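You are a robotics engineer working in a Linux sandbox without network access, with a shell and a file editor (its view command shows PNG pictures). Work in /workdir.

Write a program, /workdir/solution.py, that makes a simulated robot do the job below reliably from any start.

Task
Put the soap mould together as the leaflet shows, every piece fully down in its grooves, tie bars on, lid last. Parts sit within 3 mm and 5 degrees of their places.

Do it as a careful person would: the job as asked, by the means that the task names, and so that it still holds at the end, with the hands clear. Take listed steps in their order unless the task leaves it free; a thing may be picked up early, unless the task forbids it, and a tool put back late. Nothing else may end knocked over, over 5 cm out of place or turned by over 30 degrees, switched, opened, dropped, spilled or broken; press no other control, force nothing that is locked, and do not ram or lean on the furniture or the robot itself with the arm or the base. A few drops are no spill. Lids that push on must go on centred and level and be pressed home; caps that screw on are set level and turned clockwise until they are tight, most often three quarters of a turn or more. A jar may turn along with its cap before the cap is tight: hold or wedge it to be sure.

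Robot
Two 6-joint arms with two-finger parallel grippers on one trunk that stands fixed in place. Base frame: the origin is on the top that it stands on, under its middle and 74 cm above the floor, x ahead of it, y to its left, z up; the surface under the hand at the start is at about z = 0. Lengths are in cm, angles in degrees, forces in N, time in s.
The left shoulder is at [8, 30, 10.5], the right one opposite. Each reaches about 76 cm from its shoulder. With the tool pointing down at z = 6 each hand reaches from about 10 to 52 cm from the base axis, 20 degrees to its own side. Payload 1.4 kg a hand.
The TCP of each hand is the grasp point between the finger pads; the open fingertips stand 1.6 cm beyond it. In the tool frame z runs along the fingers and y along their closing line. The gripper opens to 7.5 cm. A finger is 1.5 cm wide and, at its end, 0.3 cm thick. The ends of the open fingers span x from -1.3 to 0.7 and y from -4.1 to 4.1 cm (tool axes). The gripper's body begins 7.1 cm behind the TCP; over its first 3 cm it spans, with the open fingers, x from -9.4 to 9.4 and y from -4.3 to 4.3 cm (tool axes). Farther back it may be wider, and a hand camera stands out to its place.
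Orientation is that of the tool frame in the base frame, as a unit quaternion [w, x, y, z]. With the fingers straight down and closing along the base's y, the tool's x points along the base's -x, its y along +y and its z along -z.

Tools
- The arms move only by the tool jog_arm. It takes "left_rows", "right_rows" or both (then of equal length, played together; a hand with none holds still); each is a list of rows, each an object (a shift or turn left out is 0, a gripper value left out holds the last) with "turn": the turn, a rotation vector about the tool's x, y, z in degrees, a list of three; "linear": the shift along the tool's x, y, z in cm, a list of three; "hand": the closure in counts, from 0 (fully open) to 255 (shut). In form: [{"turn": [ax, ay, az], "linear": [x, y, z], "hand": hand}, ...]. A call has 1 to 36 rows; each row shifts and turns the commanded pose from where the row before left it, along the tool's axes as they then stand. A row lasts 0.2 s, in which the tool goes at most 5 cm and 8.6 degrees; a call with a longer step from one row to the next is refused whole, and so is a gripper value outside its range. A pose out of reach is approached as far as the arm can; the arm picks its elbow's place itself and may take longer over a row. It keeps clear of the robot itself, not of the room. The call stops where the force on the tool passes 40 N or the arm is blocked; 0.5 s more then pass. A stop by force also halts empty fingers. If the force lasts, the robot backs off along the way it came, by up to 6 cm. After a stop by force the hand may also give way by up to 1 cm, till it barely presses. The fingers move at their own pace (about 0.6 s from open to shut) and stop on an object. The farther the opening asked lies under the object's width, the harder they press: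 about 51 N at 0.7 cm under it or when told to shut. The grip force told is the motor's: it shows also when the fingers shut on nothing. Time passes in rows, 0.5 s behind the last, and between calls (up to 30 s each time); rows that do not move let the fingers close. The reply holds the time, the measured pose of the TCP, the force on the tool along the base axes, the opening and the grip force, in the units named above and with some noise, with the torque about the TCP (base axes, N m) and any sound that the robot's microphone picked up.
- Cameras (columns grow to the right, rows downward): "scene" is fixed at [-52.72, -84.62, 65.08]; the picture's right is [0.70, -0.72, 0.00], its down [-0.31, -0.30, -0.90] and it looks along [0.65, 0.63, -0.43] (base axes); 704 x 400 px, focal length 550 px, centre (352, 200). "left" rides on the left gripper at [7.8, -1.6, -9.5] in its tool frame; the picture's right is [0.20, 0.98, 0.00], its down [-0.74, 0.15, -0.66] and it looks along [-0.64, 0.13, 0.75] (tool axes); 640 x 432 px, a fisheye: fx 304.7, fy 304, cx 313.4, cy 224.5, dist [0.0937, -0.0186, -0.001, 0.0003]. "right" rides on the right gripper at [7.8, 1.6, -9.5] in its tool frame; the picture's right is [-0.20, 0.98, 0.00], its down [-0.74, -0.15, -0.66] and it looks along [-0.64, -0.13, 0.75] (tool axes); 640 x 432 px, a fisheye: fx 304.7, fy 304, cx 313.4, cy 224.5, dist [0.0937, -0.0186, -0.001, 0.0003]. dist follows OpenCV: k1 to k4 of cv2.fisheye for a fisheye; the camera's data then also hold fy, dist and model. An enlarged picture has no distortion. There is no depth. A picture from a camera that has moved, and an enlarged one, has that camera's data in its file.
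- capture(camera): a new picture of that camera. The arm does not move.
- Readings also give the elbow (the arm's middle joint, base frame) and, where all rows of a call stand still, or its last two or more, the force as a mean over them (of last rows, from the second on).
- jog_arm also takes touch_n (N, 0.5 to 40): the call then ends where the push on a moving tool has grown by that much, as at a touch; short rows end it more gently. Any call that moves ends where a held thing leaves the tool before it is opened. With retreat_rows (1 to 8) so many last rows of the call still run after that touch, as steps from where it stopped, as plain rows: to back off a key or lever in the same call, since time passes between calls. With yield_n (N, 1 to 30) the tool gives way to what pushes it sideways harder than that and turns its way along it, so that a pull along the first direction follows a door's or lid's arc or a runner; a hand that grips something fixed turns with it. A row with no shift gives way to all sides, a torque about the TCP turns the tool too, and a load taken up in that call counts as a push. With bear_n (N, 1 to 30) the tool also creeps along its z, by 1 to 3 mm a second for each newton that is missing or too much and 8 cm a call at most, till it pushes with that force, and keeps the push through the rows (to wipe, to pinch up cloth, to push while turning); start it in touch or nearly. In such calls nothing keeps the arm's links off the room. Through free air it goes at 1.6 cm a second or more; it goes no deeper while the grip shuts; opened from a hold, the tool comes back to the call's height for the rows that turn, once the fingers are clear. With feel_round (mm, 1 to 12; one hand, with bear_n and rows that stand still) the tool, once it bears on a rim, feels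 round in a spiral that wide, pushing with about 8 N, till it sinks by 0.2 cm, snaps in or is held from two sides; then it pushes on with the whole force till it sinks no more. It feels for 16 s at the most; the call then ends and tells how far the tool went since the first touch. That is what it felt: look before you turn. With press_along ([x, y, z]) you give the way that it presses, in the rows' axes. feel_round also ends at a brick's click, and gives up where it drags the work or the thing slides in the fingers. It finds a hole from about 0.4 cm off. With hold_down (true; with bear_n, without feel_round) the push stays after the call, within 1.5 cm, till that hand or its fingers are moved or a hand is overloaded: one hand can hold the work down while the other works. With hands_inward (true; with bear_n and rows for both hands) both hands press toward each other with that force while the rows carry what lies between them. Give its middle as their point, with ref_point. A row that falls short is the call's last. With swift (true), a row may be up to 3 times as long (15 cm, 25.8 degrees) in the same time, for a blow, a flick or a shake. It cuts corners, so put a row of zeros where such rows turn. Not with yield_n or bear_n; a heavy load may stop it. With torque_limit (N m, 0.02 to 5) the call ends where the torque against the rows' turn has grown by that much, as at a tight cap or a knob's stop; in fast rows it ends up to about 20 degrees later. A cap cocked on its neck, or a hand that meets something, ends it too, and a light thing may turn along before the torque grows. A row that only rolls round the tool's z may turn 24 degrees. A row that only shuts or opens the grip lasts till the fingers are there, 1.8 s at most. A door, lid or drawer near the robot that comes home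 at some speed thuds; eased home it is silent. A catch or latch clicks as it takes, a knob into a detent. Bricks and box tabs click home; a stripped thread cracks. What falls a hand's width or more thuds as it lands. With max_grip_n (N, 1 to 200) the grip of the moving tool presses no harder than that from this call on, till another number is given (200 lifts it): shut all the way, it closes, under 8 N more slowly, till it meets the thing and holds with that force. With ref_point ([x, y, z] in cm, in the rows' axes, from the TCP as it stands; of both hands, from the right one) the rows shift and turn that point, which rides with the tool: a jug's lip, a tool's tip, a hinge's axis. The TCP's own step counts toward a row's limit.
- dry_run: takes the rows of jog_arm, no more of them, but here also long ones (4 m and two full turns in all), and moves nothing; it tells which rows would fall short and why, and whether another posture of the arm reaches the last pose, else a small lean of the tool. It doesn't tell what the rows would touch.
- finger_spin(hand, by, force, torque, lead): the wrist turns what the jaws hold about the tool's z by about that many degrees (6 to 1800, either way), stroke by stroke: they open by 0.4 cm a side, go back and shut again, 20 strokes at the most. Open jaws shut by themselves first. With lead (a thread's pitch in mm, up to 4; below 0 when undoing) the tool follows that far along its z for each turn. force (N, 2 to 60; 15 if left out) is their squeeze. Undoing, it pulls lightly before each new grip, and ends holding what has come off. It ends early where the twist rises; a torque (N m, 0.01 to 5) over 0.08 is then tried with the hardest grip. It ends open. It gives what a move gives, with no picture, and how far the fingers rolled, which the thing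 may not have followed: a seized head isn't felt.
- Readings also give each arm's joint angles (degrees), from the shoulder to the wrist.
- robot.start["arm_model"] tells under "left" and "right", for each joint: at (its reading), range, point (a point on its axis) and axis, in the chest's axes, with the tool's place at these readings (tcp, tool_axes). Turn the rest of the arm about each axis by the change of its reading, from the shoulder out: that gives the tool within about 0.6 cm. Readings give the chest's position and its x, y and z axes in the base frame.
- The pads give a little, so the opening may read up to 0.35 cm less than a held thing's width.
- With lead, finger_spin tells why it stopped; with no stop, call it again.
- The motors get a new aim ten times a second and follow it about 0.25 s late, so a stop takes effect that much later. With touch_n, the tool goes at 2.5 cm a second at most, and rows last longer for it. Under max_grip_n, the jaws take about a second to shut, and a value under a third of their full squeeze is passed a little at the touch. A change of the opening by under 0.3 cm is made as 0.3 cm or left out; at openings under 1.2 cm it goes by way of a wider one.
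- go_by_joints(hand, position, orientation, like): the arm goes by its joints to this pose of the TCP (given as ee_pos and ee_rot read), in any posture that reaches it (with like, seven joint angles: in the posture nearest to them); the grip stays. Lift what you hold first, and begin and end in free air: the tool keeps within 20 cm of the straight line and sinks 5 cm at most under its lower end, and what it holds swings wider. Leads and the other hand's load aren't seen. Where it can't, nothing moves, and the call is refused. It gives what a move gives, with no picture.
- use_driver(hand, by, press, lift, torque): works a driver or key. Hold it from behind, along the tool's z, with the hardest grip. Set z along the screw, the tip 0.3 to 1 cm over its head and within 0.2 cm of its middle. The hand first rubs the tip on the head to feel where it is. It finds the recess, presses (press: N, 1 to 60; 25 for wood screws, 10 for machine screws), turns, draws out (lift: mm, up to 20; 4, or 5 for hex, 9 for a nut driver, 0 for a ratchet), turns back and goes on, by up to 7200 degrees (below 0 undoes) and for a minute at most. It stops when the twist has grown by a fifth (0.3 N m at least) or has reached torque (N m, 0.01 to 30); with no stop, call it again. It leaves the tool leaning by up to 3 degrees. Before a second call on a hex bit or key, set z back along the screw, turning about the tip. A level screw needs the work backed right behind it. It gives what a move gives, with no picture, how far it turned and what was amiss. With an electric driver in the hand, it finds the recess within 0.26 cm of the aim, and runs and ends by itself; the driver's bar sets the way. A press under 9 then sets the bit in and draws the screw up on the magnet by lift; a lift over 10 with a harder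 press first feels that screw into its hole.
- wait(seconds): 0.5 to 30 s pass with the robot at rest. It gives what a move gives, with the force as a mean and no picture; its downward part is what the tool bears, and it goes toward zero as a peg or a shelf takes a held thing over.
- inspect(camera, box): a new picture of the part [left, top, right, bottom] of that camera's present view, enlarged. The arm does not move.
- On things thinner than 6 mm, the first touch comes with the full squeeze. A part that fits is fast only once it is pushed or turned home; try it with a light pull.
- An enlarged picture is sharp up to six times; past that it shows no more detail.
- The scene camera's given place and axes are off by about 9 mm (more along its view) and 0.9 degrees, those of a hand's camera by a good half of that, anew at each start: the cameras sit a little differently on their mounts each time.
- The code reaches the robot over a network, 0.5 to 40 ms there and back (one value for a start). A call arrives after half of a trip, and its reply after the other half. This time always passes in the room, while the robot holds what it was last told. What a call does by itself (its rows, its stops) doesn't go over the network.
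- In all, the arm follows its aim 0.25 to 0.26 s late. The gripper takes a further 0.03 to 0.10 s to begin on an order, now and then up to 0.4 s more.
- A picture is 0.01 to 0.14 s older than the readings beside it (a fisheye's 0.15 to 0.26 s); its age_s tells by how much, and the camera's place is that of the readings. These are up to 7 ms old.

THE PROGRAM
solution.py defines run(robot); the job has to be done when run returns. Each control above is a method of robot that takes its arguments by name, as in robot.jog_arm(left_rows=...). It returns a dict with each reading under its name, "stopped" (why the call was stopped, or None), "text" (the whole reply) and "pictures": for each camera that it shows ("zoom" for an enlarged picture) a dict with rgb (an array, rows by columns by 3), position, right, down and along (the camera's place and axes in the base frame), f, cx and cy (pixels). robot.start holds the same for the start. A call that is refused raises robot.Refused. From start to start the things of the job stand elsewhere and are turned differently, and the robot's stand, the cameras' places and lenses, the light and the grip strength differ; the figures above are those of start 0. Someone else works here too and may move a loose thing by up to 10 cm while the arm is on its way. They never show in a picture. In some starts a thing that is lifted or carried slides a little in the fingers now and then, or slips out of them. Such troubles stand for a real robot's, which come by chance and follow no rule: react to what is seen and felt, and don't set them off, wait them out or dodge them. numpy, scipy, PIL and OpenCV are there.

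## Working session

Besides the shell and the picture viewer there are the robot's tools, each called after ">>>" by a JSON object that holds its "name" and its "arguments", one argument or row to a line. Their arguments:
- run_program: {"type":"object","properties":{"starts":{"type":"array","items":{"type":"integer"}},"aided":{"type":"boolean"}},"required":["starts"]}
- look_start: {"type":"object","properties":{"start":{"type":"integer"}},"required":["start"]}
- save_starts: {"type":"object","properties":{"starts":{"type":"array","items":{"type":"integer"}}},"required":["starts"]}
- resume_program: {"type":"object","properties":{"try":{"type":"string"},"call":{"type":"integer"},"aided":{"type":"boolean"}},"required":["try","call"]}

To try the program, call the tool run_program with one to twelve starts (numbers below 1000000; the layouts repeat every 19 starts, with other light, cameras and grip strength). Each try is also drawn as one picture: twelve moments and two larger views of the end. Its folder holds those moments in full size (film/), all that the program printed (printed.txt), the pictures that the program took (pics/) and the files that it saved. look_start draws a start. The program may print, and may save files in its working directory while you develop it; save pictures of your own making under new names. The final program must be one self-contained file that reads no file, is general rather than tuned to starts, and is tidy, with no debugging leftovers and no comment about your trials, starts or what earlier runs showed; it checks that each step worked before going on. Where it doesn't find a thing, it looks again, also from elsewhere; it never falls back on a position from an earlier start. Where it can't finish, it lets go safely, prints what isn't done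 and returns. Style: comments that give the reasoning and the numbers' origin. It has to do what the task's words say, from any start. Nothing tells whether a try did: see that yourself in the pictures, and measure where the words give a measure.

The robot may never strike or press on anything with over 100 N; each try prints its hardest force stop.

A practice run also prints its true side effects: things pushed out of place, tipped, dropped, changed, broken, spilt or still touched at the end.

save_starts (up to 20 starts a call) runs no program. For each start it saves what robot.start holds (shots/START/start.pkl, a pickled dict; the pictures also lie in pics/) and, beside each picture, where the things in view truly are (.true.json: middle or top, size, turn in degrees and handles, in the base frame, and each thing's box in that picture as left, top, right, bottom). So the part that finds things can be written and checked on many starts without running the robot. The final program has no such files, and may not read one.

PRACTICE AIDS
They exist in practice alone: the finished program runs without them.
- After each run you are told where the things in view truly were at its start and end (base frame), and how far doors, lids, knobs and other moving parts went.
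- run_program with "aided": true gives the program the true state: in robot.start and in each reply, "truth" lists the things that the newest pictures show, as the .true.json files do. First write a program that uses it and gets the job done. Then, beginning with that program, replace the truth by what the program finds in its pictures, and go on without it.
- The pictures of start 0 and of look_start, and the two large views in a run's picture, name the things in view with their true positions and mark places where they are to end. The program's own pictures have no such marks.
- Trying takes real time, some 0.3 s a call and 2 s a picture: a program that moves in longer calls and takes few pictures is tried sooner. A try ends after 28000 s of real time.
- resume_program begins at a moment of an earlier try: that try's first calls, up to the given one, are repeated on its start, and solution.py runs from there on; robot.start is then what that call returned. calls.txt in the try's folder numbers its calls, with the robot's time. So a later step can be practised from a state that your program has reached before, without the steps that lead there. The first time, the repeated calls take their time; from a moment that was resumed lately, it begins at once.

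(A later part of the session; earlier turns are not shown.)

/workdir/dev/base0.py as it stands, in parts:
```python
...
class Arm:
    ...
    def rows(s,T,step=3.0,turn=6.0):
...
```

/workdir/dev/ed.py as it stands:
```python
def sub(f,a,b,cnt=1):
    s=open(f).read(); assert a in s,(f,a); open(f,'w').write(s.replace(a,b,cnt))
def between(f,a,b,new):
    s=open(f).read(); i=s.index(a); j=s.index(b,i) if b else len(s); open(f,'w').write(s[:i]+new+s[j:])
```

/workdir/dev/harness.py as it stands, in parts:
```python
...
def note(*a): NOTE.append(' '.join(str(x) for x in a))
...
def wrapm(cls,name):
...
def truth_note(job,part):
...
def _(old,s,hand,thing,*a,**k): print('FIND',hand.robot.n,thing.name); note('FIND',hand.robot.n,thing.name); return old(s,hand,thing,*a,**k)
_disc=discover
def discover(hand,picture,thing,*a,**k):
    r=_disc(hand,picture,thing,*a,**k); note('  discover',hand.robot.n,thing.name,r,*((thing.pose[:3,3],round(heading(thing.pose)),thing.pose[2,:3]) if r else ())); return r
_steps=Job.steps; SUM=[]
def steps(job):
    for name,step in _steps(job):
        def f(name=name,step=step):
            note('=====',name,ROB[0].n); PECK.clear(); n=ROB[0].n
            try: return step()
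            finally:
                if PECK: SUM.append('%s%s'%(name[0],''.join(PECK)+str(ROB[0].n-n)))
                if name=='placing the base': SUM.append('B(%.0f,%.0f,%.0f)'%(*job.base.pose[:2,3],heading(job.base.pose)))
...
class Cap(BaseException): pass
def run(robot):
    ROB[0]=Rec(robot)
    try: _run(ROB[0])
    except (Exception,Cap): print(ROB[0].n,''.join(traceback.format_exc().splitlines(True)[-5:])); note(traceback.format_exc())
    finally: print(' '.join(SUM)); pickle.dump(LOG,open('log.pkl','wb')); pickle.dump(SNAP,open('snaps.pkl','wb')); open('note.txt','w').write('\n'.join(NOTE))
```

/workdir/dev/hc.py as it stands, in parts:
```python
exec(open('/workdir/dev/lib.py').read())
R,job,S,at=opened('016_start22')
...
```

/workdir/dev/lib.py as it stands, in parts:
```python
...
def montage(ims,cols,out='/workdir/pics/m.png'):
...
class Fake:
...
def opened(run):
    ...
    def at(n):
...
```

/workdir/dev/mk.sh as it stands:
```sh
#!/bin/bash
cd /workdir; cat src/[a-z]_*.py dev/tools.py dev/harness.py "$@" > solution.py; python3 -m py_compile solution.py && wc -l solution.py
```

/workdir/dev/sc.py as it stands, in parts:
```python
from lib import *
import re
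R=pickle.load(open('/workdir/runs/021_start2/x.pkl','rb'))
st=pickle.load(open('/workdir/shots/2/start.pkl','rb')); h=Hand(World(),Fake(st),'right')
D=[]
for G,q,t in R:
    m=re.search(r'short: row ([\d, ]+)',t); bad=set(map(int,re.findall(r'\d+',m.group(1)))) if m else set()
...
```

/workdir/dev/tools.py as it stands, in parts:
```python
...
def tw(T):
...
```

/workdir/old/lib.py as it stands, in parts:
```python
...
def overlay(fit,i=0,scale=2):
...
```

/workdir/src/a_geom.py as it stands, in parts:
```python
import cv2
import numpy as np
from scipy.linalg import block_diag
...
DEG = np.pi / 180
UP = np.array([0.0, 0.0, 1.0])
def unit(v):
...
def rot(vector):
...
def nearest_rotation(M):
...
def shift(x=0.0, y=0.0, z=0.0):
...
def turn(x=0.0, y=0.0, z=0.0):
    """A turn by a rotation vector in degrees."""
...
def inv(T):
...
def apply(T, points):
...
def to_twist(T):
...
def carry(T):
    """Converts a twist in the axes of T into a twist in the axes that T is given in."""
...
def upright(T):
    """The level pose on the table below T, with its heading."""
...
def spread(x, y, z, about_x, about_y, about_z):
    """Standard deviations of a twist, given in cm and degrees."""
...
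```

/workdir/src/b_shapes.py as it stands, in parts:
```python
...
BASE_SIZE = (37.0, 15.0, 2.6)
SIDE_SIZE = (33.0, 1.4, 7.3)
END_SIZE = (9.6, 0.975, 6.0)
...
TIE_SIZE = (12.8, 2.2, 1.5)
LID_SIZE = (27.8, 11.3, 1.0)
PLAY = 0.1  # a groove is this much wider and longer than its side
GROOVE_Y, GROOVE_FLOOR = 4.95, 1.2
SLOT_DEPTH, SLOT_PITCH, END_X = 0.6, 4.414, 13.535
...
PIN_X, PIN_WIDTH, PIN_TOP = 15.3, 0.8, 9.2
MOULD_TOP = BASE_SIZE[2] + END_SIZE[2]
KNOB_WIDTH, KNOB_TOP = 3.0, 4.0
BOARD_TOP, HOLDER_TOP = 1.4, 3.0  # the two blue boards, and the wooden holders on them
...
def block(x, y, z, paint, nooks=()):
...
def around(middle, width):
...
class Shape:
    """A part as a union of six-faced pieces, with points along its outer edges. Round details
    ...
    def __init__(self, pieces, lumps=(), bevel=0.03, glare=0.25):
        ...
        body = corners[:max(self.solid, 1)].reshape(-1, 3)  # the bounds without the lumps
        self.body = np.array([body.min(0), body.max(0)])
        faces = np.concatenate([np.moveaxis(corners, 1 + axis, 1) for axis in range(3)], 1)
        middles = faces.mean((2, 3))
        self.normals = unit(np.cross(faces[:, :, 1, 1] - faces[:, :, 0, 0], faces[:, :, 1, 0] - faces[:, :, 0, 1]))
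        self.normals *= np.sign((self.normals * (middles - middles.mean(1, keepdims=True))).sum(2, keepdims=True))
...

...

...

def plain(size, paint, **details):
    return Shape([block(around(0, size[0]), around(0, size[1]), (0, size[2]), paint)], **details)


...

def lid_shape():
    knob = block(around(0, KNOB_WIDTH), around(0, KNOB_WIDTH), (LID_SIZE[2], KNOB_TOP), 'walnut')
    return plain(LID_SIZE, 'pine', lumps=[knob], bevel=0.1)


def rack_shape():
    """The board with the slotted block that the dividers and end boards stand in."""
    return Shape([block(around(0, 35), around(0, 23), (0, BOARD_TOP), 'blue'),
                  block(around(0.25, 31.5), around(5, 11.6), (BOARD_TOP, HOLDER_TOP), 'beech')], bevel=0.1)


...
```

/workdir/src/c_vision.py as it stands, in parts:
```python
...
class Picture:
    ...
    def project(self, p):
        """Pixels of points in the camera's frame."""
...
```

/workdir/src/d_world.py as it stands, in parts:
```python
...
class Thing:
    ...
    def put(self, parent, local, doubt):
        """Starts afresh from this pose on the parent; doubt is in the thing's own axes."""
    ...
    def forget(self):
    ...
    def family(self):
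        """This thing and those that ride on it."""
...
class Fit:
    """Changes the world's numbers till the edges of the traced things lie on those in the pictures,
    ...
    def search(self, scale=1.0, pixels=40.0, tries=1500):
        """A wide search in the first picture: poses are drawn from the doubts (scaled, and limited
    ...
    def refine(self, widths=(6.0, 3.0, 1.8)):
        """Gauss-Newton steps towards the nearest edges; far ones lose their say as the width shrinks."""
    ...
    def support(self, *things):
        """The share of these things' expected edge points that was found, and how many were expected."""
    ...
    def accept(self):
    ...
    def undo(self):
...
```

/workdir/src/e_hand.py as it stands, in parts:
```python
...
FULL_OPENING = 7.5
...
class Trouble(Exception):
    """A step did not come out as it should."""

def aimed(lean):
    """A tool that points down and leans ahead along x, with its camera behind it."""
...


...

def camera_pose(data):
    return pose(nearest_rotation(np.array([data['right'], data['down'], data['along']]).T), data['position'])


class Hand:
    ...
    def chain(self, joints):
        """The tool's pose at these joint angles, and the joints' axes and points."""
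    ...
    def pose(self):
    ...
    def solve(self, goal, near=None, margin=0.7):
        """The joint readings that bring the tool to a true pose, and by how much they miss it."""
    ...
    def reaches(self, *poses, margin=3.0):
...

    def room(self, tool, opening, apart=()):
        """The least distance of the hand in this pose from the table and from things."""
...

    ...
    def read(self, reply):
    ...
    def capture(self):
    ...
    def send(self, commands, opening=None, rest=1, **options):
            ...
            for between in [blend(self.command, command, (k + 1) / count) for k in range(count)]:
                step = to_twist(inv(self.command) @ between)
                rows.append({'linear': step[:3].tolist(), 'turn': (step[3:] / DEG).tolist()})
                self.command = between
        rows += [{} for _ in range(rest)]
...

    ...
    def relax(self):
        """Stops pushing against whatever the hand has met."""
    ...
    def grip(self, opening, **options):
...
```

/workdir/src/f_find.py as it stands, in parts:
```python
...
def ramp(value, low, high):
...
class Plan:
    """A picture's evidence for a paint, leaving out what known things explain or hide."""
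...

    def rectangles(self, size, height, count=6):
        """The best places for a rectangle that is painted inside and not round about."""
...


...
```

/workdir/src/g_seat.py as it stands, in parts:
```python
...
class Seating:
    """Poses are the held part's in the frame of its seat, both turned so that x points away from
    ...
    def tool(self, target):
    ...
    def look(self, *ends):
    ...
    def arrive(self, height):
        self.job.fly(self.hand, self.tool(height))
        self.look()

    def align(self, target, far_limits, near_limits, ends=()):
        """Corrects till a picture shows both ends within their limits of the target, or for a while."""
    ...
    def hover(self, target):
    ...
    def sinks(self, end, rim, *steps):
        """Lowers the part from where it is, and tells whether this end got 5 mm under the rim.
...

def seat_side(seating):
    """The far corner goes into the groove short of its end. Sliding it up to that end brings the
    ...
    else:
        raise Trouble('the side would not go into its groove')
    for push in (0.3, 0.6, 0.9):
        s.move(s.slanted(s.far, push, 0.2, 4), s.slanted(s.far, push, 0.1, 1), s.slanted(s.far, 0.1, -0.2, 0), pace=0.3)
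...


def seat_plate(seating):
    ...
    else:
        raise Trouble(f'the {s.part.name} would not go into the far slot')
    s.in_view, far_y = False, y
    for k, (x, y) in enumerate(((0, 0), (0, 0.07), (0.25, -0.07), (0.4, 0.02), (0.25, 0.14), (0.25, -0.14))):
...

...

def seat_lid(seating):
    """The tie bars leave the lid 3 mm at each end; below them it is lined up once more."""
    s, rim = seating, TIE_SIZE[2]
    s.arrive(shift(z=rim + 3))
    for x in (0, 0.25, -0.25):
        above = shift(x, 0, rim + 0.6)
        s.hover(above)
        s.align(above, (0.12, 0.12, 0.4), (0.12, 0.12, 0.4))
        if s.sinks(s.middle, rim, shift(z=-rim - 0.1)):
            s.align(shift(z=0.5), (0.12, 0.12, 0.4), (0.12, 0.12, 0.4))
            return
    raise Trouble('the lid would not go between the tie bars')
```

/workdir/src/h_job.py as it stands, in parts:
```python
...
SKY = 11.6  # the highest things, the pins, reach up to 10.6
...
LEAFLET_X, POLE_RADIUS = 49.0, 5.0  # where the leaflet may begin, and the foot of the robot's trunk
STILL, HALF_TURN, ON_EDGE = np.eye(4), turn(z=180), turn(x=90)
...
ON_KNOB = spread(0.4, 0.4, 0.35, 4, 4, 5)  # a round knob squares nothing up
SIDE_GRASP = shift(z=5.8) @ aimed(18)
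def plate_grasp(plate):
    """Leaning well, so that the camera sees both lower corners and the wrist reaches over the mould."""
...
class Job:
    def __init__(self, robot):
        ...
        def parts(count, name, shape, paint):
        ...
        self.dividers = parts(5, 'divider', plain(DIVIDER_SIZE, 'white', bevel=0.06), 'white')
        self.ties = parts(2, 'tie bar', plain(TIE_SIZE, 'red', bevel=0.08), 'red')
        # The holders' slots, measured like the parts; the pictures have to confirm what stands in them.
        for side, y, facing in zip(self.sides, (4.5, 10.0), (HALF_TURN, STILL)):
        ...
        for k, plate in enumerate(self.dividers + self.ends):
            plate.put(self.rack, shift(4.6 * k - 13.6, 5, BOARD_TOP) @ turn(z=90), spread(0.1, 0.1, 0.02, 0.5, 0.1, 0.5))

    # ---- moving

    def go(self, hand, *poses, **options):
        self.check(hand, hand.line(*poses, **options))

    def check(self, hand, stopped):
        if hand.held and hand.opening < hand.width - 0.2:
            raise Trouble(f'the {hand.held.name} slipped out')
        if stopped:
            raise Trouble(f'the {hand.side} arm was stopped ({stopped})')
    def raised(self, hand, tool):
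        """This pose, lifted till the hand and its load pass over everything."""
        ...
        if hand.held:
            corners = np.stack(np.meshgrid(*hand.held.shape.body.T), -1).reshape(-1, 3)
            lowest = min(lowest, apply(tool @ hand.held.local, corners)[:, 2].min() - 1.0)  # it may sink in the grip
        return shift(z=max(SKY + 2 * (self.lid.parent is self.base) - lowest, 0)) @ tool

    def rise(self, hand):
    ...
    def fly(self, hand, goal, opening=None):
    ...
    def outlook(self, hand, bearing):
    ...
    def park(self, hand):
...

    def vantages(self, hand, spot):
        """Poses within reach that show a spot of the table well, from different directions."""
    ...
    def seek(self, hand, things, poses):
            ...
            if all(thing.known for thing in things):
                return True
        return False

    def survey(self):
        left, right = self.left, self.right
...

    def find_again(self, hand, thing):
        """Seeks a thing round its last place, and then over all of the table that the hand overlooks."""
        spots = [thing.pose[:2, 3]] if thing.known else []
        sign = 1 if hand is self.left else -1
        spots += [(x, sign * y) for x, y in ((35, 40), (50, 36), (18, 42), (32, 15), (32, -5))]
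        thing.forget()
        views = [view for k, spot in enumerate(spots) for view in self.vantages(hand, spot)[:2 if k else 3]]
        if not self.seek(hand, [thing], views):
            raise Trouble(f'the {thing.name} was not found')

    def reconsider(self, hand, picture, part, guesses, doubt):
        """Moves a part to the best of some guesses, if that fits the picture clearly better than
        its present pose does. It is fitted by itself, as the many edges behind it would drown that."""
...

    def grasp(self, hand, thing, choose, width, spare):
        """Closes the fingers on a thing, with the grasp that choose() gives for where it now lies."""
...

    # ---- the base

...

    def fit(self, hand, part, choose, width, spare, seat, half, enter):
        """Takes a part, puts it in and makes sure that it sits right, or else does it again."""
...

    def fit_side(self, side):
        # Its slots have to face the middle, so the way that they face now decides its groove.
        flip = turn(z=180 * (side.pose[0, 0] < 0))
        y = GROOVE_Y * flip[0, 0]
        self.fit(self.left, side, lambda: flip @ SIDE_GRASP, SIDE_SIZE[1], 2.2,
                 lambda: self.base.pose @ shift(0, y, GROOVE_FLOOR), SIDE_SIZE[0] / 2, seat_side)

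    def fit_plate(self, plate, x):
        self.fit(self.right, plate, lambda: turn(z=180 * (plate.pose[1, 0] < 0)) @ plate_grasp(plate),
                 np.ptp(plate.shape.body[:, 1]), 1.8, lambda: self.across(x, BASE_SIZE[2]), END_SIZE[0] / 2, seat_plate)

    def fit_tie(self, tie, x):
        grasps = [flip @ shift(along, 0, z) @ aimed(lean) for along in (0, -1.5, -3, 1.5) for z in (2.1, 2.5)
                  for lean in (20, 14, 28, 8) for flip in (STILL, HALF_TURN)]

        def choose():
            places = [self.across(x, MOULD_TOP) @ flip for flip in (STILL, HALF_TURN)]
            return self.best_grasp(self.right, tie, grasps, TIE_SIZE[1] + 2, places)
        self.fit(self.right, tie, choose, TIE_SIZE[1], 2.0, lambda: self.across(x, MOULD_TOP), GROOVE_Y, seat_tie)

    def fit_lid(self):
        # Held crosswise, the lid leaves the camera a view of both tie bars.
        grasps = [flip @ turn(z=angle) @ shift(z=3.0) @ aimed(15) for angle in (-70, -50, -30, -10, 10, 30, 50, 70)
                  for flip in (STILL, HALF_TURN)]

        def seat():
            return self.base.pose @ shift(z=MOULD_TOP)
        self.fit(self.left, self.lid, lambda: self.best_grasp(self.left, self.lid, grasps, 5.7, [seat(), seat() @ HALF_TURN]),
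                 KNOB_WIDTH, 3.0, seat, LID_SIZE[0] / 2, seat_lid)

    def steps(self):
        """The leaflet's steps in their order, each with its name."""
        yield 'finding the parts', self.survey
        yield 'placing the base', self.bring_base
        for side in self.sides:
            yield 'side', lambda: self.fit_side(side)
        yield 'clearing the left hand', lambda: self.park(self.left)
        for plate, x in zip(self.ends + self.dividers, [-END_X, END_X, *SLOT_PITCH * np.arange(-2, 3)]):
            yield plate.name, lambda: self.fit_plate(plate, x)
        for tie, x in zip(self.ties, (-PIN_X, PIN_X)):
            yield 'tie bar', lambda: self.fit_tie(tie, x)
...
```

View /workdir/pics/m.png

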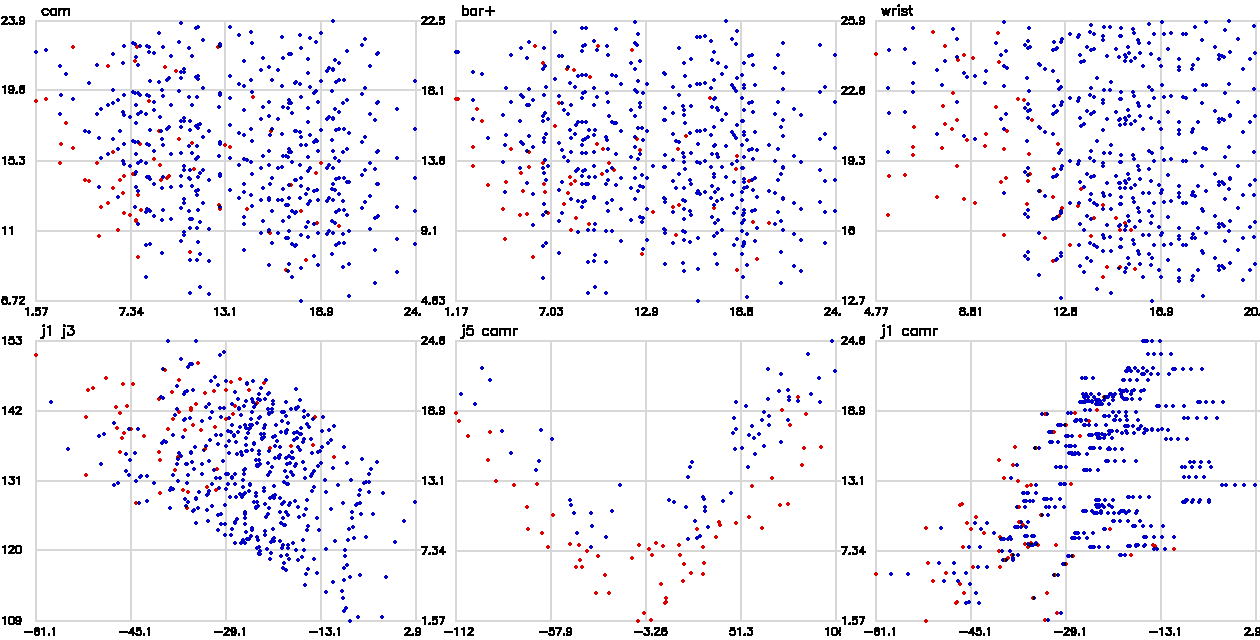

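```bash
cd /workdir; rm -rf old/v020; cp -r src old/v020; cat > /tmp/p.py <<'E'
import sys; sys.path.insert(0,'/workdir/dev')
from ed import *
A,B,D,Eh,F,G,H,Z=['src/'+n+'.py' for n in('a_geom','b_shapes','d_world','e_hand','f_find','g_seat','h_job','z_run')]
sub(A,'import cv2\n','import re\nfrom functools import partial\n\nimport cv2\n')
# lid
sub(B,'LID_SIZE = (27.8, 11.3, 1.0)','LID_SIZE, PLUG_SIZE = (27.8, 11.3, 1.0), (25.7, 8.1, 0.4)  # the plug under the lid goes into the mould')
between(B,'def lid_shape','def rack_shape','''def lid_shape():
    plate = PLUG_SIZE[2], PLUG_SIZE[2] + LID_SIZE[2]
    return Shape([block(around(0, PLUG_SIZE[0]), around(0, PLUG_SIZE[1]), (0, plate[0]), 'pine', [0, 1, 2, 3]),
                  block(around(0, LID_SIZE[0]), around(0, LID_SIZE[1]), plate, 'pine')],
                 [block(around(0, KNOB_WIDTH), around(0, KNOB_WIDTH), (plate[1], KNOB_TOP), 'walnut')], 0.1)


''')
sub(B,'''        self.body = np.array([body.min(0), body.max(0)])
''','''        self.body = np.array([body.min(0), body.max(0)])
        self.corners = np.stack(np.meshgrid(*self.body.T), -1).reshape(-1, 3)
        self.middle, self.size = self.body.mean(0), np.ptp(self.body, axis=0)
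''')
sub(B,'''def plain(size, paint, **details):''','''def plain(size, paint, **details):''')
between(G,'def seat_lid',None,'''def seat_lid(seating):
    """The tie bars leave the lid 3 mm at each end, and the mould leaves its plug 2 mm all round."""
    s, rim = seating, TIE_SIZE[2]
    s.arrive(shift(z=rim + 3))
    for x in (0, 0.2, -0.2):
        above = shift(x, 0, rim + 0.6)
        s.hover(above)
        s.align(above, (0.1, 0.1, 0.3), (0.1, 0.1, 0.3))
        if s.sinks(s.middle, rim, shift(z=-1.5)):
            return
    raise Trouble('the lid would not go between the tie bars')


''')
# hand
sub(Eh,'''    def room(self, tool, opening, apart=()):''','''    def clear(self, tool):
        """Whether the arm can come down into this pose without meeting itself. That is in question
        only near its own foot, and there the robot's dry run tells, for a pose 5 mm nearer still."""
        out = (tool[:3, 3] - self.points[0]) * (1, 1, 0)
        if np.linalg.norm(out) > 26:
            return True
        above, down = (self.solve(pose(p=z * UP - 0.5 * unit(out)) @ tool)[0] for z in (10, 0))
        path = [*np.linspace(self.joints, above, 5)[1:], down]
        poses = [self.command, *[self.chain(joints)[0] for joints in path]]
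        text = self.robot.dry_run(**{self.side + '_rows': list(map(row, poses, poses[1:]))})['text']
        return not re.search(rf'fall short: row [\\d, ]*{len(path)} ', text)

    def room(self, tool, opening, apart=()):''')
sub(Eh,'''                step = to_twist(inv(self.command) @ between)
                rows.append({'linear': step[:3].tolist(), 'turn': (step[3:] / DEG).tolist()})
''','''                rows.append(row(self.command, between))
''')
sub(Eh,'''def camera_pose(data):''','''def row(start, end):
    step = to_twist(inv(start) @ end)
    return {'linear': step[:3].tolist(), 'turn': (step[3:] / DEG).tolist()}


def camera_pose(data):''')
# discover
between(F,'def discover',None,'''def discover(hand, picture, thing, lies, rests):
    """Seeks a thing in a picture, in each of the ways that it may lie (turns of its own axes) and
    rest (a height, and how much that is in doubt, as it is for a thing that slants over an edge)."""
    world = hand.world
    thing.forget()
    plan = Plan(world, picture, hand.camera.pose, thing.paint)

    def attempt(place, lie, play):
        doubt = spread(1.0, 1.0, play, 5 * play, 5 * play, 3)
        thing.put(None, place @ lie, np.abs(carry(pose(lie[:3, :3].T))) @ doubt)
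        return Fit(world, hand.camera, [picture], thing.family()).search(pixels=10).refine()

    def merit(fit):
        """One picture hardly tells a higher thing from a nearer one, so it also has to touch something."""
        share, count = fit.support(*thing.family())
        points = apply(thing.pose, thing.shape.points[::3])
        clearance = min(points[:, 2].min(), world.room(points, thing.family()))
        fit.undo()
        return (count * (share - 0.55) - 0.3 * fit.step @ fit.step) * ramp(abs(clearance), 1.0, 0.25) * (share > 0.65)

    finds = []
    for lie in lies:
        low, high = np.sort(apply(lie, thing.shape.body), 0)
        for height, play in rests:
            lying = shift(*-(low + high)[:2] / 2, height - low[2]) @ lie
            for place in plan.rectangles((high - low)[:2], height + 0.75 * (high - low)[2]):
                # A slanting pose has more freedom to fit, so it has to fit better.
                finds.append((merit(attempt(place, lying, play)) * (1 - play / 4), place, lying, play))
    best = max(finds, key=lambda find: find[0], default=[0])
    thing.forget()
    if best[0] > 0.5 * thing.shape.size.sum():
        attempt(*best[1:]).accept()
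    return thing.known


''')
sub(F,'def rectangles(self, size, height, count=6):','def rectangles(self, size, height, count=5):')

# job
sub(H,'''        self.ties = parts(2, 'tie bar', plain(TIE_SIZE, 'red', bevel=0.08), 'red')
''','''        self.ties = parts(2, 'tie bar', plain(TIE_SIZE, 'red', bevel=0.08), 'red')
''')
sub(H,'''spread(0.1, 0.1, 0.02, 0.5, 0.1, 0.5))

''','''spread(0.1, 0.1, 0.02, 0.5, 0.1, 0.5))
        # Where each part can be put down. The rack's block is empty by the time that a tie bar is taken.
        self.homes = {part: (part.parent, part.rest) for part in self.sides + self.dividers + self.ends}
        self.homes.update({tie: (self.rack, shift(0, 5, HOLDER_TOP)) for tie in self.ties})
        self.homes[self.lid] = self.stand, shift(0, -5.8, BOARD_TOP)

''')
sub(H,'''        if hand.held and hand.opening < hand.width - 0.2:
            raise Trouble(f'the {hand.held.name} slipped out')
''','''        if hand.held and hand.opening < hand.width / 2:
            part, hand.held = hand.held, None
            part.put(None, upright(part.pose), spread(3, 3, 3, 30, 30, 30))
            raise Slip(f'the {part.name} slipped out')
''')
sub(Eh,'''def aimed(lean):''','''class Slip(Trouble):
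    """The held part has left the fingers."""


def aimed(lean):''')
sub(H,'''            corners = np.stack(np.meshgrid(*hand.held.shape.body.T), -1).reshape(-1, 3)
            lowest = min(lowest, apply(tool @ hand.held.local, corners)[:, 2].min() - 1.0)  # it may sink in the grip
''','''            corners = apply(tool @ hand.held.local, hand.held.shape.corners)
            lowest = min(lowest, corners[:, 2].min() - 1.0)  # it may sink in the grip
''')
between(H,'    def vantages','    def survey','''    def vantages(self, hand, spot, count):
        """So many poses within reach that show a spot of the table well, from different directions."""
        out = np.asarray(spot)[:2] - hand.points[0, :2]
        bearing = np.arctan2(out[1], out[0]) / DEG
        poses = [shift(*spot[:2]) @ turn(z=bearing + angle) @ shift(-back, 0, 18) @ aimed(lean)
                 for back, lean in ((6, 10), (1, 3), (12, 22)) for angle in (0, 50, -50, 90, -90)]
        if np.linalg.norm(out) < 23:
            poses = [self.outlook(hand, bearing + angle) @ turn(y=15) for angle in (0, 25, -25)]
        return [p for p in poses if p[0, 3] < LEAFLET_X and hand.reaches(p)][:count]

    # ---- looking

    def seek(self, hand, things, poses):
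        """Looks from these poses (None: from where the hand is) till all the things are found."""
        for view in poses:
            if view is not None:
                self.fly(hand, self.raised(hand, view), None if hand.held else FULL_OPENING)
            picture = hand.capture()
            hand.look(picture=picture)
            for thing in things:
                if not thing.known:
                    discover(hand, picture, thing, *self.ways_to_lie(thing))
            if all(thing.known for thing in things):
                return True
        return False

    def ways_to_lie(self, thing):
        if thing in (self.base, self.stand, self.rack):
            return [STILL] if thing is self.base else [STILL, HALF_TURN], [(0, 0.02)]
        rests = [(0, 0.1), (BOARD_TOP, 0.1), (BOARD_TOP / 2, 0.8)] + [(HOLDER_TOP, 0.4)] * (thing in self.handled)
        return [STILL, ON_EDGE] if thing in self.ties else [STILL], rests

''')
sub(H,'''        self.homes[self.lid] = self.stand, shift(0, -5.8, BOARD_TOP)
''','''        self.homes[self.lid] = self.stand, shift(0, -5.8, BOARD_TOP)
        self.handled = set()
''')
between(H,'    def find_again','    def reconsider','''    def find_again(self, hand, thing):
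        """Seeks a thing from where the hand is, round its last place, and then over all of the table
        that the hand overlooks."""
        sign = 1 if hand is self.left else -1
        views = [None, *self.vantages(hand, thing.pose[:2, 3], 3)] if thing.known else []
        views += [view for x, y in ((35, 40), (50, 36), (18, 40), (35, 52), (32, 15), (32, -5), (15, 12))
                  for view in self.vantages(hand, (x, sign * y), 2)]
        thing.forget()
        if not self.seek(hand, [thing], views):
            raise Trouble(f'the {thing.name} was not found')

''')
between(H,'    def grasp(self','    # ---- the base','''    def width(self, part, grasp):
        return KNOB_WIDTH if part is self.lid else part.shape.size[np.abs(grasp[:3, 1]).argmax()]

    def grasp(self, hand, part, choose, spare):
        """Closes the fingers on a part, with the grasp that choose() gives for where it now lies."""
        for _ in range(5):
            if part.known:
                grasp = choose()
                width = self.width(part, grasp)
                if self.approach(hand, part, grasp, width + spare):
                    hand.grip(0)
                    if abs(hand.opening - width + 0.1) < min(0.3, width / 2):  # the pads give by 1 mm
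                        return
                    hand.grip(width + spare)
                    self.go(hand, shift(z=6) @ hand.pose)
            self.find_again(hand, part.parent if part.parent in (self.stand, self.rack) else part)
        raise Trouble(f'the {part.name} could not be gripped')

    def take(self, hand, part, choose, spare):
        self.grasp(hand, part, choose, spare)
        # The pads square the part up between them; along them it stays where it was.
        local = inv(hand.pose) @ part.pose
        if part is not self.lid:
            across = max([*local[:3, :3].T, *-local[:3, :3].T], key=lambda axis: axis[1])
            local = pose(rot(np.cross(across, (0, 1, 0)))) @ local
        local[1, 3] -= apply(local, part.shape.middle)[1]
        # What stands in a slot is drawn straight out of it.
        out = shift(z=6.5 if part.parent is self.base else 2.5) @ (part.pose @ inv(local) if part.parent else hand.pose)
        part.put(hand, local, ON_KNOB / 2 if part is self.lid else spread(0.15, 0.08, 0.15, 0.7, 1.0, 0.7))
        hand.held, hand.width, hand.gripped = part, hand.opening, local
        self.handled.add(part)
        self.go(hand, out, pace=0.8)
        self.rise(hand)
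        picture = hand.capture()
        self.look_in_hand(hand, picture)
        hand.look(picture=picture)

    def release(self, hand, spare, away=6 * UP):
        """Lets go of the held part where it is, and draws the fingers away past it."""
        part, hand.held = hand.held, None
        hand.relax()
        part.put(None, part.pose, spread(0.3, 0.3, 0.3, 2, 2, 2))
        hand.grip(min(hand.opening + spare, FULL_OPENING))
        self.go(hand, pose(p=away) @ hand.pose)

    def put_back(self, hand, lies=(STILL, HALF_TURN)):
        """Sets the held part down at its home, in the one of these turns that the hand reaches best."""
        part = hand.held
        board, home = self.homes[part]
        places = [board.pose @ home @ shift(*-apply(lie, part.shape.middle)[:2], -apply(lie, part.shape.corners)[:, 2].min()) @ lie
                  for lie in lies]
        place = min(places, key=lambda place: hand.solve(place @ inv(part.local), margin=5)[1])
        self.fly(hand, shift(z=3) @ place @ inv(part.local))
        picture = hand.capture()
        self.look_in_hand(hand, picture)
        hand.look(picture=picture)
        self.go(hand, *[shift(z=z) @ place @ inv(part.local) for z in (2.5, -0.3)], pace=0.5)
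        self.release(hand, 1.2, -6 * hand.pose[:3, 2])

    def best_grasp(self, hand, part, grasps, spare, places=()):
        """The first of these grasps with room for the hand, that reaches the part and one of its places, or None."""
        def fits(grasp, room):
            tools = [shift(z=z) @ part.pose @ grasp for z in (0, 2, 8)]
            opening = spare and self.width(part, grasp) + spare
            return (all(hand.room(tool, opening, [part]) > room for tool in tools)
                    and hand.reaches(*tools, shift(z=SKY + 2 - tools[0][2, 3]) @ tools[0])
                    and (not places or any(hand.reaches(place @ grasp, shift(z=4) @ place @ grasp) for place in places))
                    and hand.clear(tools[0]))
        return next((grasp for room in (0.25, 0.05) for grasp in grasps if fits(grasp, room)), None)

    def top(self, part):
        """The middle of the face of a lying part that is uppermost, in the part's axes."""
        lie = max((turn(x=angle) for angle in (0, 90, 180, 270)), key=lambda lie: (part.pose @ lie)[2, 2])
        return shift(*part.shape.middle) @ lie @ shift(z=np.abs(lie[:3, 2]) @ part.shape.size / 2)

    def nudge(self, hand, part):
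        """Draws a part 3 cm by its top with the shut fingers: away from what is in the way, and to easier reach."""
        top = part.pose @ self.top(part)
        outline = apply(part.pose, part.shape.points[::10]) * (1, 1, 0) + (top[2, 3] - 0.5) * UP
        ways = np.array([turn(z=angle)[:3, 0] for angle in range(0, 360, 30)])
        runs = np.cumprod([[self.world.room(outline + length * way, [part]) > -0.2 for length in range(1, 6)]
                           for way in ways], axis=1).sum(1)
        out = (top[:3, 3] - hand.points[0]) * (1, 1, 0)
        wish = runs @ ways / len(ways) + (32 * unit(out) - out) / 15
        way = ways[np.argmax(ways @ wish + runs)]
        # The fingers' lowest corner comes down behind the middle, so that the part doesn't tip.
        touches = [inv(part.pose) @ pose(p=top[:3, 3] - 0.4 * way + 0.6 * UP) @ turn(z=np.arctan2(out[1], out[0]) / DEG + angle)
                   @ aimed(lean) @ shift(-0.7, 0, -1.6) for lean in (20, 5) for angle in (0, 45, -45, 90, -90)]
        touch = self.best_grasp(hand, part, touches, 0)
        if touch is None:
            raise Trouble(f'the {part.name} lies where the hand cannot take it')
        if self.approach(hand, part, touch, 0):
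            pressed = shift(z=-1.1) @ part.pose @ touch
            self.go(hand, pressed, pose(p=3 * way) @ pressed, pace=0.5)
            hand.relax()
            self.rise(hand)
        self.find_again(hand, part)

''')
between(H,'    def fit(self, hand','    def fit_side','''    def fit(self, hand, part, take, spare, seat, half, enter):
        """Takes a part, puts it in and makes sure that it sits right, or else does it again."""
        for attempt in range(5):
            try:
                if not hand.held:
                    take()
                seating = Seating(self, hand, seat, half, attempt)
                if not enter(seating):
                    print(f'Trying again: the {part.name} would not go in')
                    self.rise(hand)
                    continue
                # A part that sticks is let go all the same: pulling it would bring the mould up with it.
                seating.down()
            except Slip as slip:
                print('Trying again:', slip)
                self.find_again(hand, part)
                continue
            place = inv(self.base.pose) @ seat() @ seating.flip
            self.release(hand, spare)
            if self.sits(hand, part, place):
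                return
            print(f'Trying again: the {part.name} does not sit right')
        raise Trouble(f'the {part.name} could not be put in')

''')
between(H,'    def fit_side',None,'''    def fit_side(self, side):
        # Its slots have to face the middle, so the way that they face now decides its groove.
        flip = turn(z=180 * (side.pose[0, 0] < 0))
        self.fit(self.left, side, partial(self.take, self.left, side, lambda: flip @ SIDE_GRASP, 2.2), 2.2,
                 lambda: self.base.pose @ shift(0, GROOVE_Y * flip[0, 0], GROOVE_FLOOR), SIDE_SIZE[0] / 2, seat_side)

    def fit_plate(self, plate, x):
        def choose():
            return turn(z=180 * (plate.pose[1, 0] < 0)) @ plate_grasp(plate)
        self.fit(self.right, plate, partial(self.take, self.right, plate, choose, 1.8), 1.8,
                 partial(self.across, x, BASE_SIZE[2]), END_SIZE[0] / 2, seat_plate)

    def tie_grasp(self, tie, x):
        """A grasp for a bar as it lies, or None. Far out the wrist has to roll towards the arm."""
        top = self.top(tie)
        grasps = [top @ flip @ shift(along, 0, -0.6) @ turn(x=roll) @ shift(z=z) @ aimed(lean)
                  for roll in (0, 8, -8, 16, -16) for along in (0, -1.5, -3, 1.5, 3) for z in (1.2, 1.6)
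                  for lean in (20, 14, 28, 6) for flip in (STILL, HALF_TURN)]
        places = [self.across(x, MOULD_TOP) @ flip for flip in (STILL, HALF_TURN)] if abs(top[2, 2]) > 0.5 else []
        return self.best_grasp(self.right, tie, grasps, 1.6, places)

    def take_tie(self, tie, x):
        hand = self.right

        def choose():
            for _ in range(4):
                grasp = self.tie_grasp(tie, x)
                if grasp is not None:
                    return grasp
                self.nudge(hand, tie)
            raise Trouble('the tie bar lies where the hand cannot take it')
        for _ in range(3):
            self.take(hand, tie, choose, 1.6)
            if abs(tie.local[1, 1]) > 0.5:
                return
            # It stood on edge. Let go 50 degrees over, it is well past the 34 at which it balances.
            standing = pose(nearest_rotation(np.rint(inv(upright(tie.pose)) @ tie.pose)[:3, :3]))
            self.put_back(hand, [flip @ turn(x=roll) @ standing for roll in (50, -50) for flip in (STILL, HALF_TURN)])
            self.rise(hand)
            self.find_again(hand, tie)
        raise Trouble('the tie bar could not be laid flat')

    def fit_tie(self, x):
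        # One bar may lie in the way of the fingers for the other.
        tie = min((tie for tie in self.ties if tie.parent is not self.base),
                  key=lambda tie: not tie.known or self.tie_grasp(tie, x) is None)
        self.fit(self.right, tie, partial(self.take_tie, tie, x), 2.0, partial(self.across, x, MOULD_TOP), GROOVE_Y, seat_tie)

    def fit_lid(self):
        # Held crosswise, the lid leaves the camera a view of both tie bars. The fingertips go down to 3 mm over it.
        grasps = [flip @ turn(z=angle) @ shift(z=3.45) @ aimed(lean) for lean in (15, 25)
                  for angle in (-70, -50, -30, -10, 10, 30, 50, 70) for flip in (STILL, HALF_TURN)]

        def seat():
            return self.base.pose @ shift(z=MOULD_TOP - PLUG_SIZE[2])

        def choose():
            grasp = self.best_grasp(self.left, self.lid, grasps, 3.0, [seat(), seat() @ HALF_TURN])
            if grasp is None:
                raise Trouble('the lid lies where the hand cannot take it')
            return grasp
        self.fit(self.left, self.lid, partial(self.take, self.left, self.lid, choose, 3.0), 3.0, seat, LID_SIZE[0] / 2, seat_lid)

    def steps(self):
        """The leaflet's steps in their order, each with its name."""
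        slots = [-END_X, END_X, *SLOT_PITCH * np.arange(-2, 3)]
        return [('finding the parts', self.survey), ('placing the base', self.bring_base),
                *[('side', partial(self.fit_side, side)) for side in self.sides],
                ('clearing the left hand', partial(self.park, self.left)),
                *[(plate.name, partial(self.fit_plate, plate, x)) for plate, x in zip(self.ends + self.dividers, slots)],
                *[('tie bar', partial(self.fit_tie, x)) for x in (-PIN_X, PIN_X)],
                ('clearing the right hand', partial(self.park, self.right)),
                ('lid', self.fit_lid), ('clearing the left hand', partial(self.park, self.left))]

    def let_go(self, hand):
        """Puts down what the hand holds, and takes it out of the way."""
        hand.relax()
        if hand.held:
            self.put_back(hand)
        hand.grip(hand.opening + 1)
        self.park(hand)


''')
sub(H,'hand.grip(hand.opening + 1)','hand.grip(min(hand.opening + 1, FULL_OPENING))')
open(Z,'w').write('''def run(robot):
    job = Job(robot)
    steps = job.steps()
    for k, (name, step) in enumerate(steps):
        try:
            step()
        except (Trouble, robot.Refused) as trouble:
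            print(f'Stopped, because {trouble}. Not done:', ', '.join(name for name, _ in steps[k:]))
            break
    else:
        print('The soap mould is put together.')
        return
    for hand in (job.left, job.right):
        try:
            job.let_go(hand)
        except (Trouble, robot.Refused) as trouble:
            print(f'The {hand.side} hand could not be cleared, because {trouble}.')
''')
# seating routines return whether the part went in
s=open(G).read()
s=s.replace('''    else:
        raise Trouble('the side would not go into its groove')''','''    else:
        return False''').replace('''    else:
        raise Trouble(f'the {s.part.name} would not go into the far slot')''','''    else:
        return False''')
import re
s=re.sub(r"\n    raise Trouble\(.*would not.*\)","\n    return False",s)
i=s.index('def seat_side'); s=s[:i]+s[i:].replace('            return\n','            return True\n')
open(G,'w').write(s)
sub(G,'''        self.job.fly(self.hand, self.tool(height))
        self.look()
''','''        """Brings the part high over its place, and makes sure that the mould is still there."""
        for _ in range(3):
            self.job.fly(self.hand, self.tool(height))
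            if self.job.base in self.job.look_at_mould(self.hand, slips=True).traced:
                return
            self.job.find_again(self.hand, self.job.base)
        raise Trouble('the mould does not stay in its place')
''')
sub('dev/harness.py','''def steps(job):
    for name''','''def steps(job): return list(steps2(job))
def steps2(job):
    for name''')
sub('dev/harness.py','''            try: return step()
''','''            try: return step()
            except Trouble: note(traceback.format_exc()); raise
''')
sub('dev/harness.py','''_disc=discover''','''for _n in('nudge','put_back'):
    def _w(old,s,hand,*a,_n=_n,**k): print(_n.upper(),hand.robot.n); note('FIND',hand.robot.n,_n); return old(s,hand,*a,**k)
    wrapm(Job,_n)(_w)
@wrapm(Job,'sits')
def _(old,s,hand,part,place):
    r=old(s,hand,part,place); note('  sits',hand.robot.n,r,tw(inv(place)@part.local),truth_note(s,part)); return r
_disc=discover''')
E
python3 /tmp/p.py; dev/mk.sh; grep -n "return" src/g_seat.py | tail -14; cat dev/tf3.py | head -30
```

```text
1853 solution.py
54:            return np.r_[(off / [far_limits, near_limits]).ravel(), now[2, 1] / (1.3 * DEG)]
61:                return
76:        return self.at(end)[2] < rim - 0.5
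87:                return
103:        return False
108:            return True
110:    return False
126:        return False
135:            return True
136:    return False
148:            return True
149:    return False
161:            return True
162:    return False
from lib import *
from replay import Replay
for run in sorted(glob.glob('../runs/011*')):
    R=Replay(os.path.basename(run)); w=World(); H={s:Hand(w,R,s) for s in('left','right')}
    for s,h in H.items(): Fit(w,h.camera,[Picture(R.start['pictures'][s])],h.fingers).search().refine().accept()
    T={}
    for n,a,r in R.L: 
        for o in r.get('truth') or []: T[(o['name'],*o['centre'])]=o
    for o in T.values():
        if o['name'] in SHAPES: Thing(w,o['name'],SHAPES[o['name']],'x').put(None,truth_pose(o)@turn(z=180*(o['name']=='soap mould sides board')*0),spread(.1,.1,.1,.1,.1,.5))
    acc={'left':{},'right':{}}
    for i,(n,a,r) in enumerate(R.L[1:],1):
        if n=='jog_arm': H['left' if 'left_rows' in a else 'right'].read(r)
        if n=='capture':
            h=H[a['camera']]; R.n=i-1; pic=h.capture(); f=h.look(picture=pic)
            if f.support()[0]<.75: continue
            px=np.mgrid[0:640:4,0:432:4].T.reshape(-1,2).astype(float); px=px[pic.shows(px)]
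            cam=h.camera.pose; rays=pic.rays(px)@cam[:3,:3].T; th=w.known()
            far,label,tone=trace(th,[t.pose for t in th],cam[:3,3],rays); P=cam[:3,3]+rays*far[:,None]
            c=np.log(pic.colours(px[None])[0]+2); F=np.c_[c.mean(1),c[:,0]-c[:,2],c[:,0]-2*c[:,1]+c[:,2]]
            for k,v in PAINT.items():
              for nm,sh in (('',0),('W',WALL)):
                m=(np.abs(tone-np.log(v)-sh).max(1)<1e-6)&((P[:,0]<52)&(np.abs(P[:,1]-8)<50)|(k=='grip'))
                acc[h.side].setdefault(k+nm,[]).append(F[m])
    for side,A in acc.items():
        if not A: continue
        A={k:np.vstack(v) for k,v in A.items()}; t=np.median(A['table'],0)
        print(run[-2:],side[0],'T',t,' '.join('%s %.2f %.2f %.2f|'%(k[:3]+k[-1],*(np.median(v,0)-t)) for k,v in A.items() if len(v)>60 and k in('beech','pine','blue','red','walnut','white','whiteW','grip')))
print({k:(np.percentile(v,84,0)-np.percentile(v,16,0)).round(2)/2 for k,v in A.items() if len(v)>60})
```

```bash
cd /workdir; cat > /tmp/p.py <<'E'
import sys; sys.path.insert(0,'/workdir/dev')
from ed import *
H='src/h_job.py'
sub(H,'''        thing.forget()
        if not self.seek(hand, [thing], views):
            raise''','''        last = thing.parent, thing.rest
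        thing.forget()
        if not self.seek(hand, [thing], views):
            thing.put(*last, np.zeros(6))  # good enough for letting go
            raise''')
E
python3 /tmp/p.py; cat > dev/td.py <<'E'
from lib import *
run=sys.argv[1]; R,job,S,at=opened(run); what=sys.argv[2]
for n in map(int,sys.argv[3:]):
    n=min(S,key=lambda k:abs(k-n)); h,pic=at(n)
    T=job.ties if what=='tie' else [getattr(job,what)]
    for t in T: t.forget()
    h.look(picture=pic); tr=[o for o in R.L[n][2]['truth'] if what in o['name'] or what=='rack' and 'dividers b' in o['name'] or what=='stand' and 'sides b' in o['name']]
    for t in T:
        t0=time.time(); ok=discover(h,pic,t,*job.ways_to_lie(t))
        if ok:
            c=apply(t.pose,t.shape.bounds.mean(0)); o=min(tr,key=lambda o:np.linalg.norm(o['centre']-c))
            print(run,n,'found',c,'err',c-o['centre'],'tilt %.0f/%d'%(np.degrees(np.arccos(min(1,t.pose[2,2]))),o['tilt']),'%.0fs'%(time.time()-t0))
        else: print(run,n,'none',len(tr)); break
E
cd dev; export OMP_NUM_THREADS=1; (python3 td.py 021_start2 tie 11 13 166 168 171 173 175; python3 td.py 020_start0 tie 11 498) & (python3 td.py 021_start6 tie 13 166 170; python3 td.py 020_start4 tie 11;  python3 td.py 010_start3 tie 11 2>&1 | tail -2; python3 td.py 020_start6 lid 4 6; python3 td.py 020_start6 stand 4 ;python3 td.py 020_start6 base 2; python3 td.py 020_start6 rack 13); wait
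```

```text
021_start6 12 found [ 35.44 -36.27   0.88] err [ 2.14 -0.07 -1.32] tilt 0/0 2s
021_start6 12 none 2
021_start6 168 found [ 50.04 -40.55   0.71] err [-0.16 -0.25 -0.09] tilt 0/0 2s
021_start6 168 found [ 50.19 -40.5    0.75] err [-0.01 -0.2  -0.05] tilt 1/0 2s
021_start6 171 found [ 50.08 -40.5    0.79] err [-0.12 -0.2  -0.01] tilt 0/0 3s
021_start6 171 found [ 50.14 -40.48   0.78] err [-0.06 -0.18 -0.02] tilt 0/0 3s
020_start4 11 found [ 20.75 -42.68   2.21] err [-0.65 -0.38  0.01] tilt 0/0 3s
020_start4 11 found [ 23.96 -36.37   2.32] err [-0.74 -0.37  0.12] tilt 0/0 3s
                                                         ~~~~^^^^^^^^^^^^^^^^^^^^^^^^^
FileNotFoundError: [Errno 2] No such file or directory: '/workdir/runs/010_start3/snaps.pkl'
020_start6 3 found [36.92 34.01  2.01] err [ 1.12  0.01 -1.39] tilt 0/0 1s
020_start6 5 none 1
020_start6 3 none 1
020_start6 3 found [30.67  1.75  1.3 ] err [ 0.07  0.65 -0.  ] tilt 0/0 1s
020_start6 13 found [ 37.02 -26.54   1.5 ] err [ 0.22  0.76 -0.  ] tilt 0/0 2s
021_start2 11 found [ 19.7  -42.2    2.22] err [-2.4  -0.6   0.02] tilt 0/0 3s
021_start2 11 none 2
021_start2 13 found [ 19.61 -42.33   2.22] err [-2.49 -0.73  0.02] tilt 0/0 2s
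021_start2 13 found [ 19.62 -42.34   2.22] err [-2.48 -0.74  0.02] tilt 0/0 2s
021_start2 166 found [ 19.47 -42.41   2.15] err [-2.63 -0.81 -0.05] tilt 0/0 3s
021_start2 166 found [ 19.45 -42.44   2.15] err [-2.65 -0.84 -0.05] tilt 0/0 3s
021_start2 168 found [ 53.23 -33.81   1.56] err [-2.67 -1.41  0.46] tilt 13/90 3s
021_start2 168 none 2
021_start2 170 found [ 52.1  -33.29   2.38] err [-3.8  -0.89  1.28] tilt 90/90 3s
021_start2 170 none 2
021_start2 173 found [ 53.92 -33.45   0.96] err [-1.98 -1.05 -0.14] tilt 20/90 3s
021_start2 173 none 2
021_start2 175 found [ 52.63 -32.63   2.35] err [-3.27 -0.23  1.25] tilt 90/90 2s
021_start2 175 found [ 52.66 -32.65   2.36] err [-3.24 -0.25  1.26] tilt 90/90 2s
020_start0 11 found [ 23.55 -30.01   2.22] err [-1.95 -0.21  0.02] tilt 0/0 3s
020_start0 11 none 2
020_start0 498 found [ 16.24 -38.12   2.25] err [-3.16 -1.12  0.05] tilt 0/0 3s
020_start0 498 found [ 15.04 -37.38   2.24] err [-4.36 -0.38  0.04] tilt 0/0 2s
```

```bash
cd /workdir; cat > /tmp/p.py <<'E'
import sys; sys.path.insert(0,'/workdir/dev')
from ed import *
H='src/h_job.py';F='src/f_find.py'
sub(H,'''            for thing in things:
                if not thing.known:
                    discover(hand, picture, thing, *self.ways_to_lie(thing))
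            if all(thing.known for thing in things):
''','''            if all(thing.known or discover(hand, picture, thing, *self.ways_to_lie(thing)) for thing in things):
''')
sub(F,'''        fit.undo()
        return (count * (share - 0.55) - 0.3 * fit.step @ fit.step) * ramp(abs(clearance), 1.0, 0.25) * (share > 0.65)
''','''        possible = share > 0.65 and world.room(apply(thing.pose, [thing.shape.middle]), thing.family()) > 0
        fit.undo()
        return possible * (count * (share - 0.55) - 0.3 * fit.step @ fit.step) * ramp(abs(clearance), 1.0, 0.25)
''')
E
python3 /tmp/p.py; cat > dev/td2.py <<'E'
from lib import *
R,job,S,at=opened('021_start2'); ims=[]
for n in (168,170,173):
    h,pic=at(n); t=job.ties[1]; t.forget(); f=h.look(picture=pic); print(n,job.rack.pose[:3,3],f.support(job.rack))
    t.put(None,job.rack.pose@shift(19.4,-.9,1.1)@turn(z=91)@ON_EDGE@shift(z=-.75),spread(1,.1,1,.5,3,.5))
    f=Fit(job.world,h.camera,[pic],[t]).search(pixels=10).refine(); print(f.support(),apply(inv(job.rack.pose)@t.pose,t.shape.middle))
    c=pic.project(apply(inv(h.camera.pose)@t.pose,t.shape.middle))*4; im=cv2.copyMakeBorder(overlay(f,0,4),300,300,300,300,0); x,y=c.astype(int)+300
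    ims.append(im[y-200:y+200,x-260:x+260]); f.undo()
montage(ims,3)
E
cd dev; OMP_NUM_THREADS=1 python3 td2.py
```

```text
168 [ 34.05 -32.65   0.  ] (np.float64(0.9572649572649573), 117)
(np.float64(1.0), 25) [19.38 -0.89  1.1 ]
170 [ 34.18 -32.39   0.01] (np.float64(1.0), 76)
(np.float64(1.0), 28) [19.38 -0.83  1.1 ]
173 [ 34.4  -32.36   0.01] (np.float64(0.9629629629629629), 54)
(np.float64(0.8440366972477065), 109) [19.39 -0.83  1.13]
```

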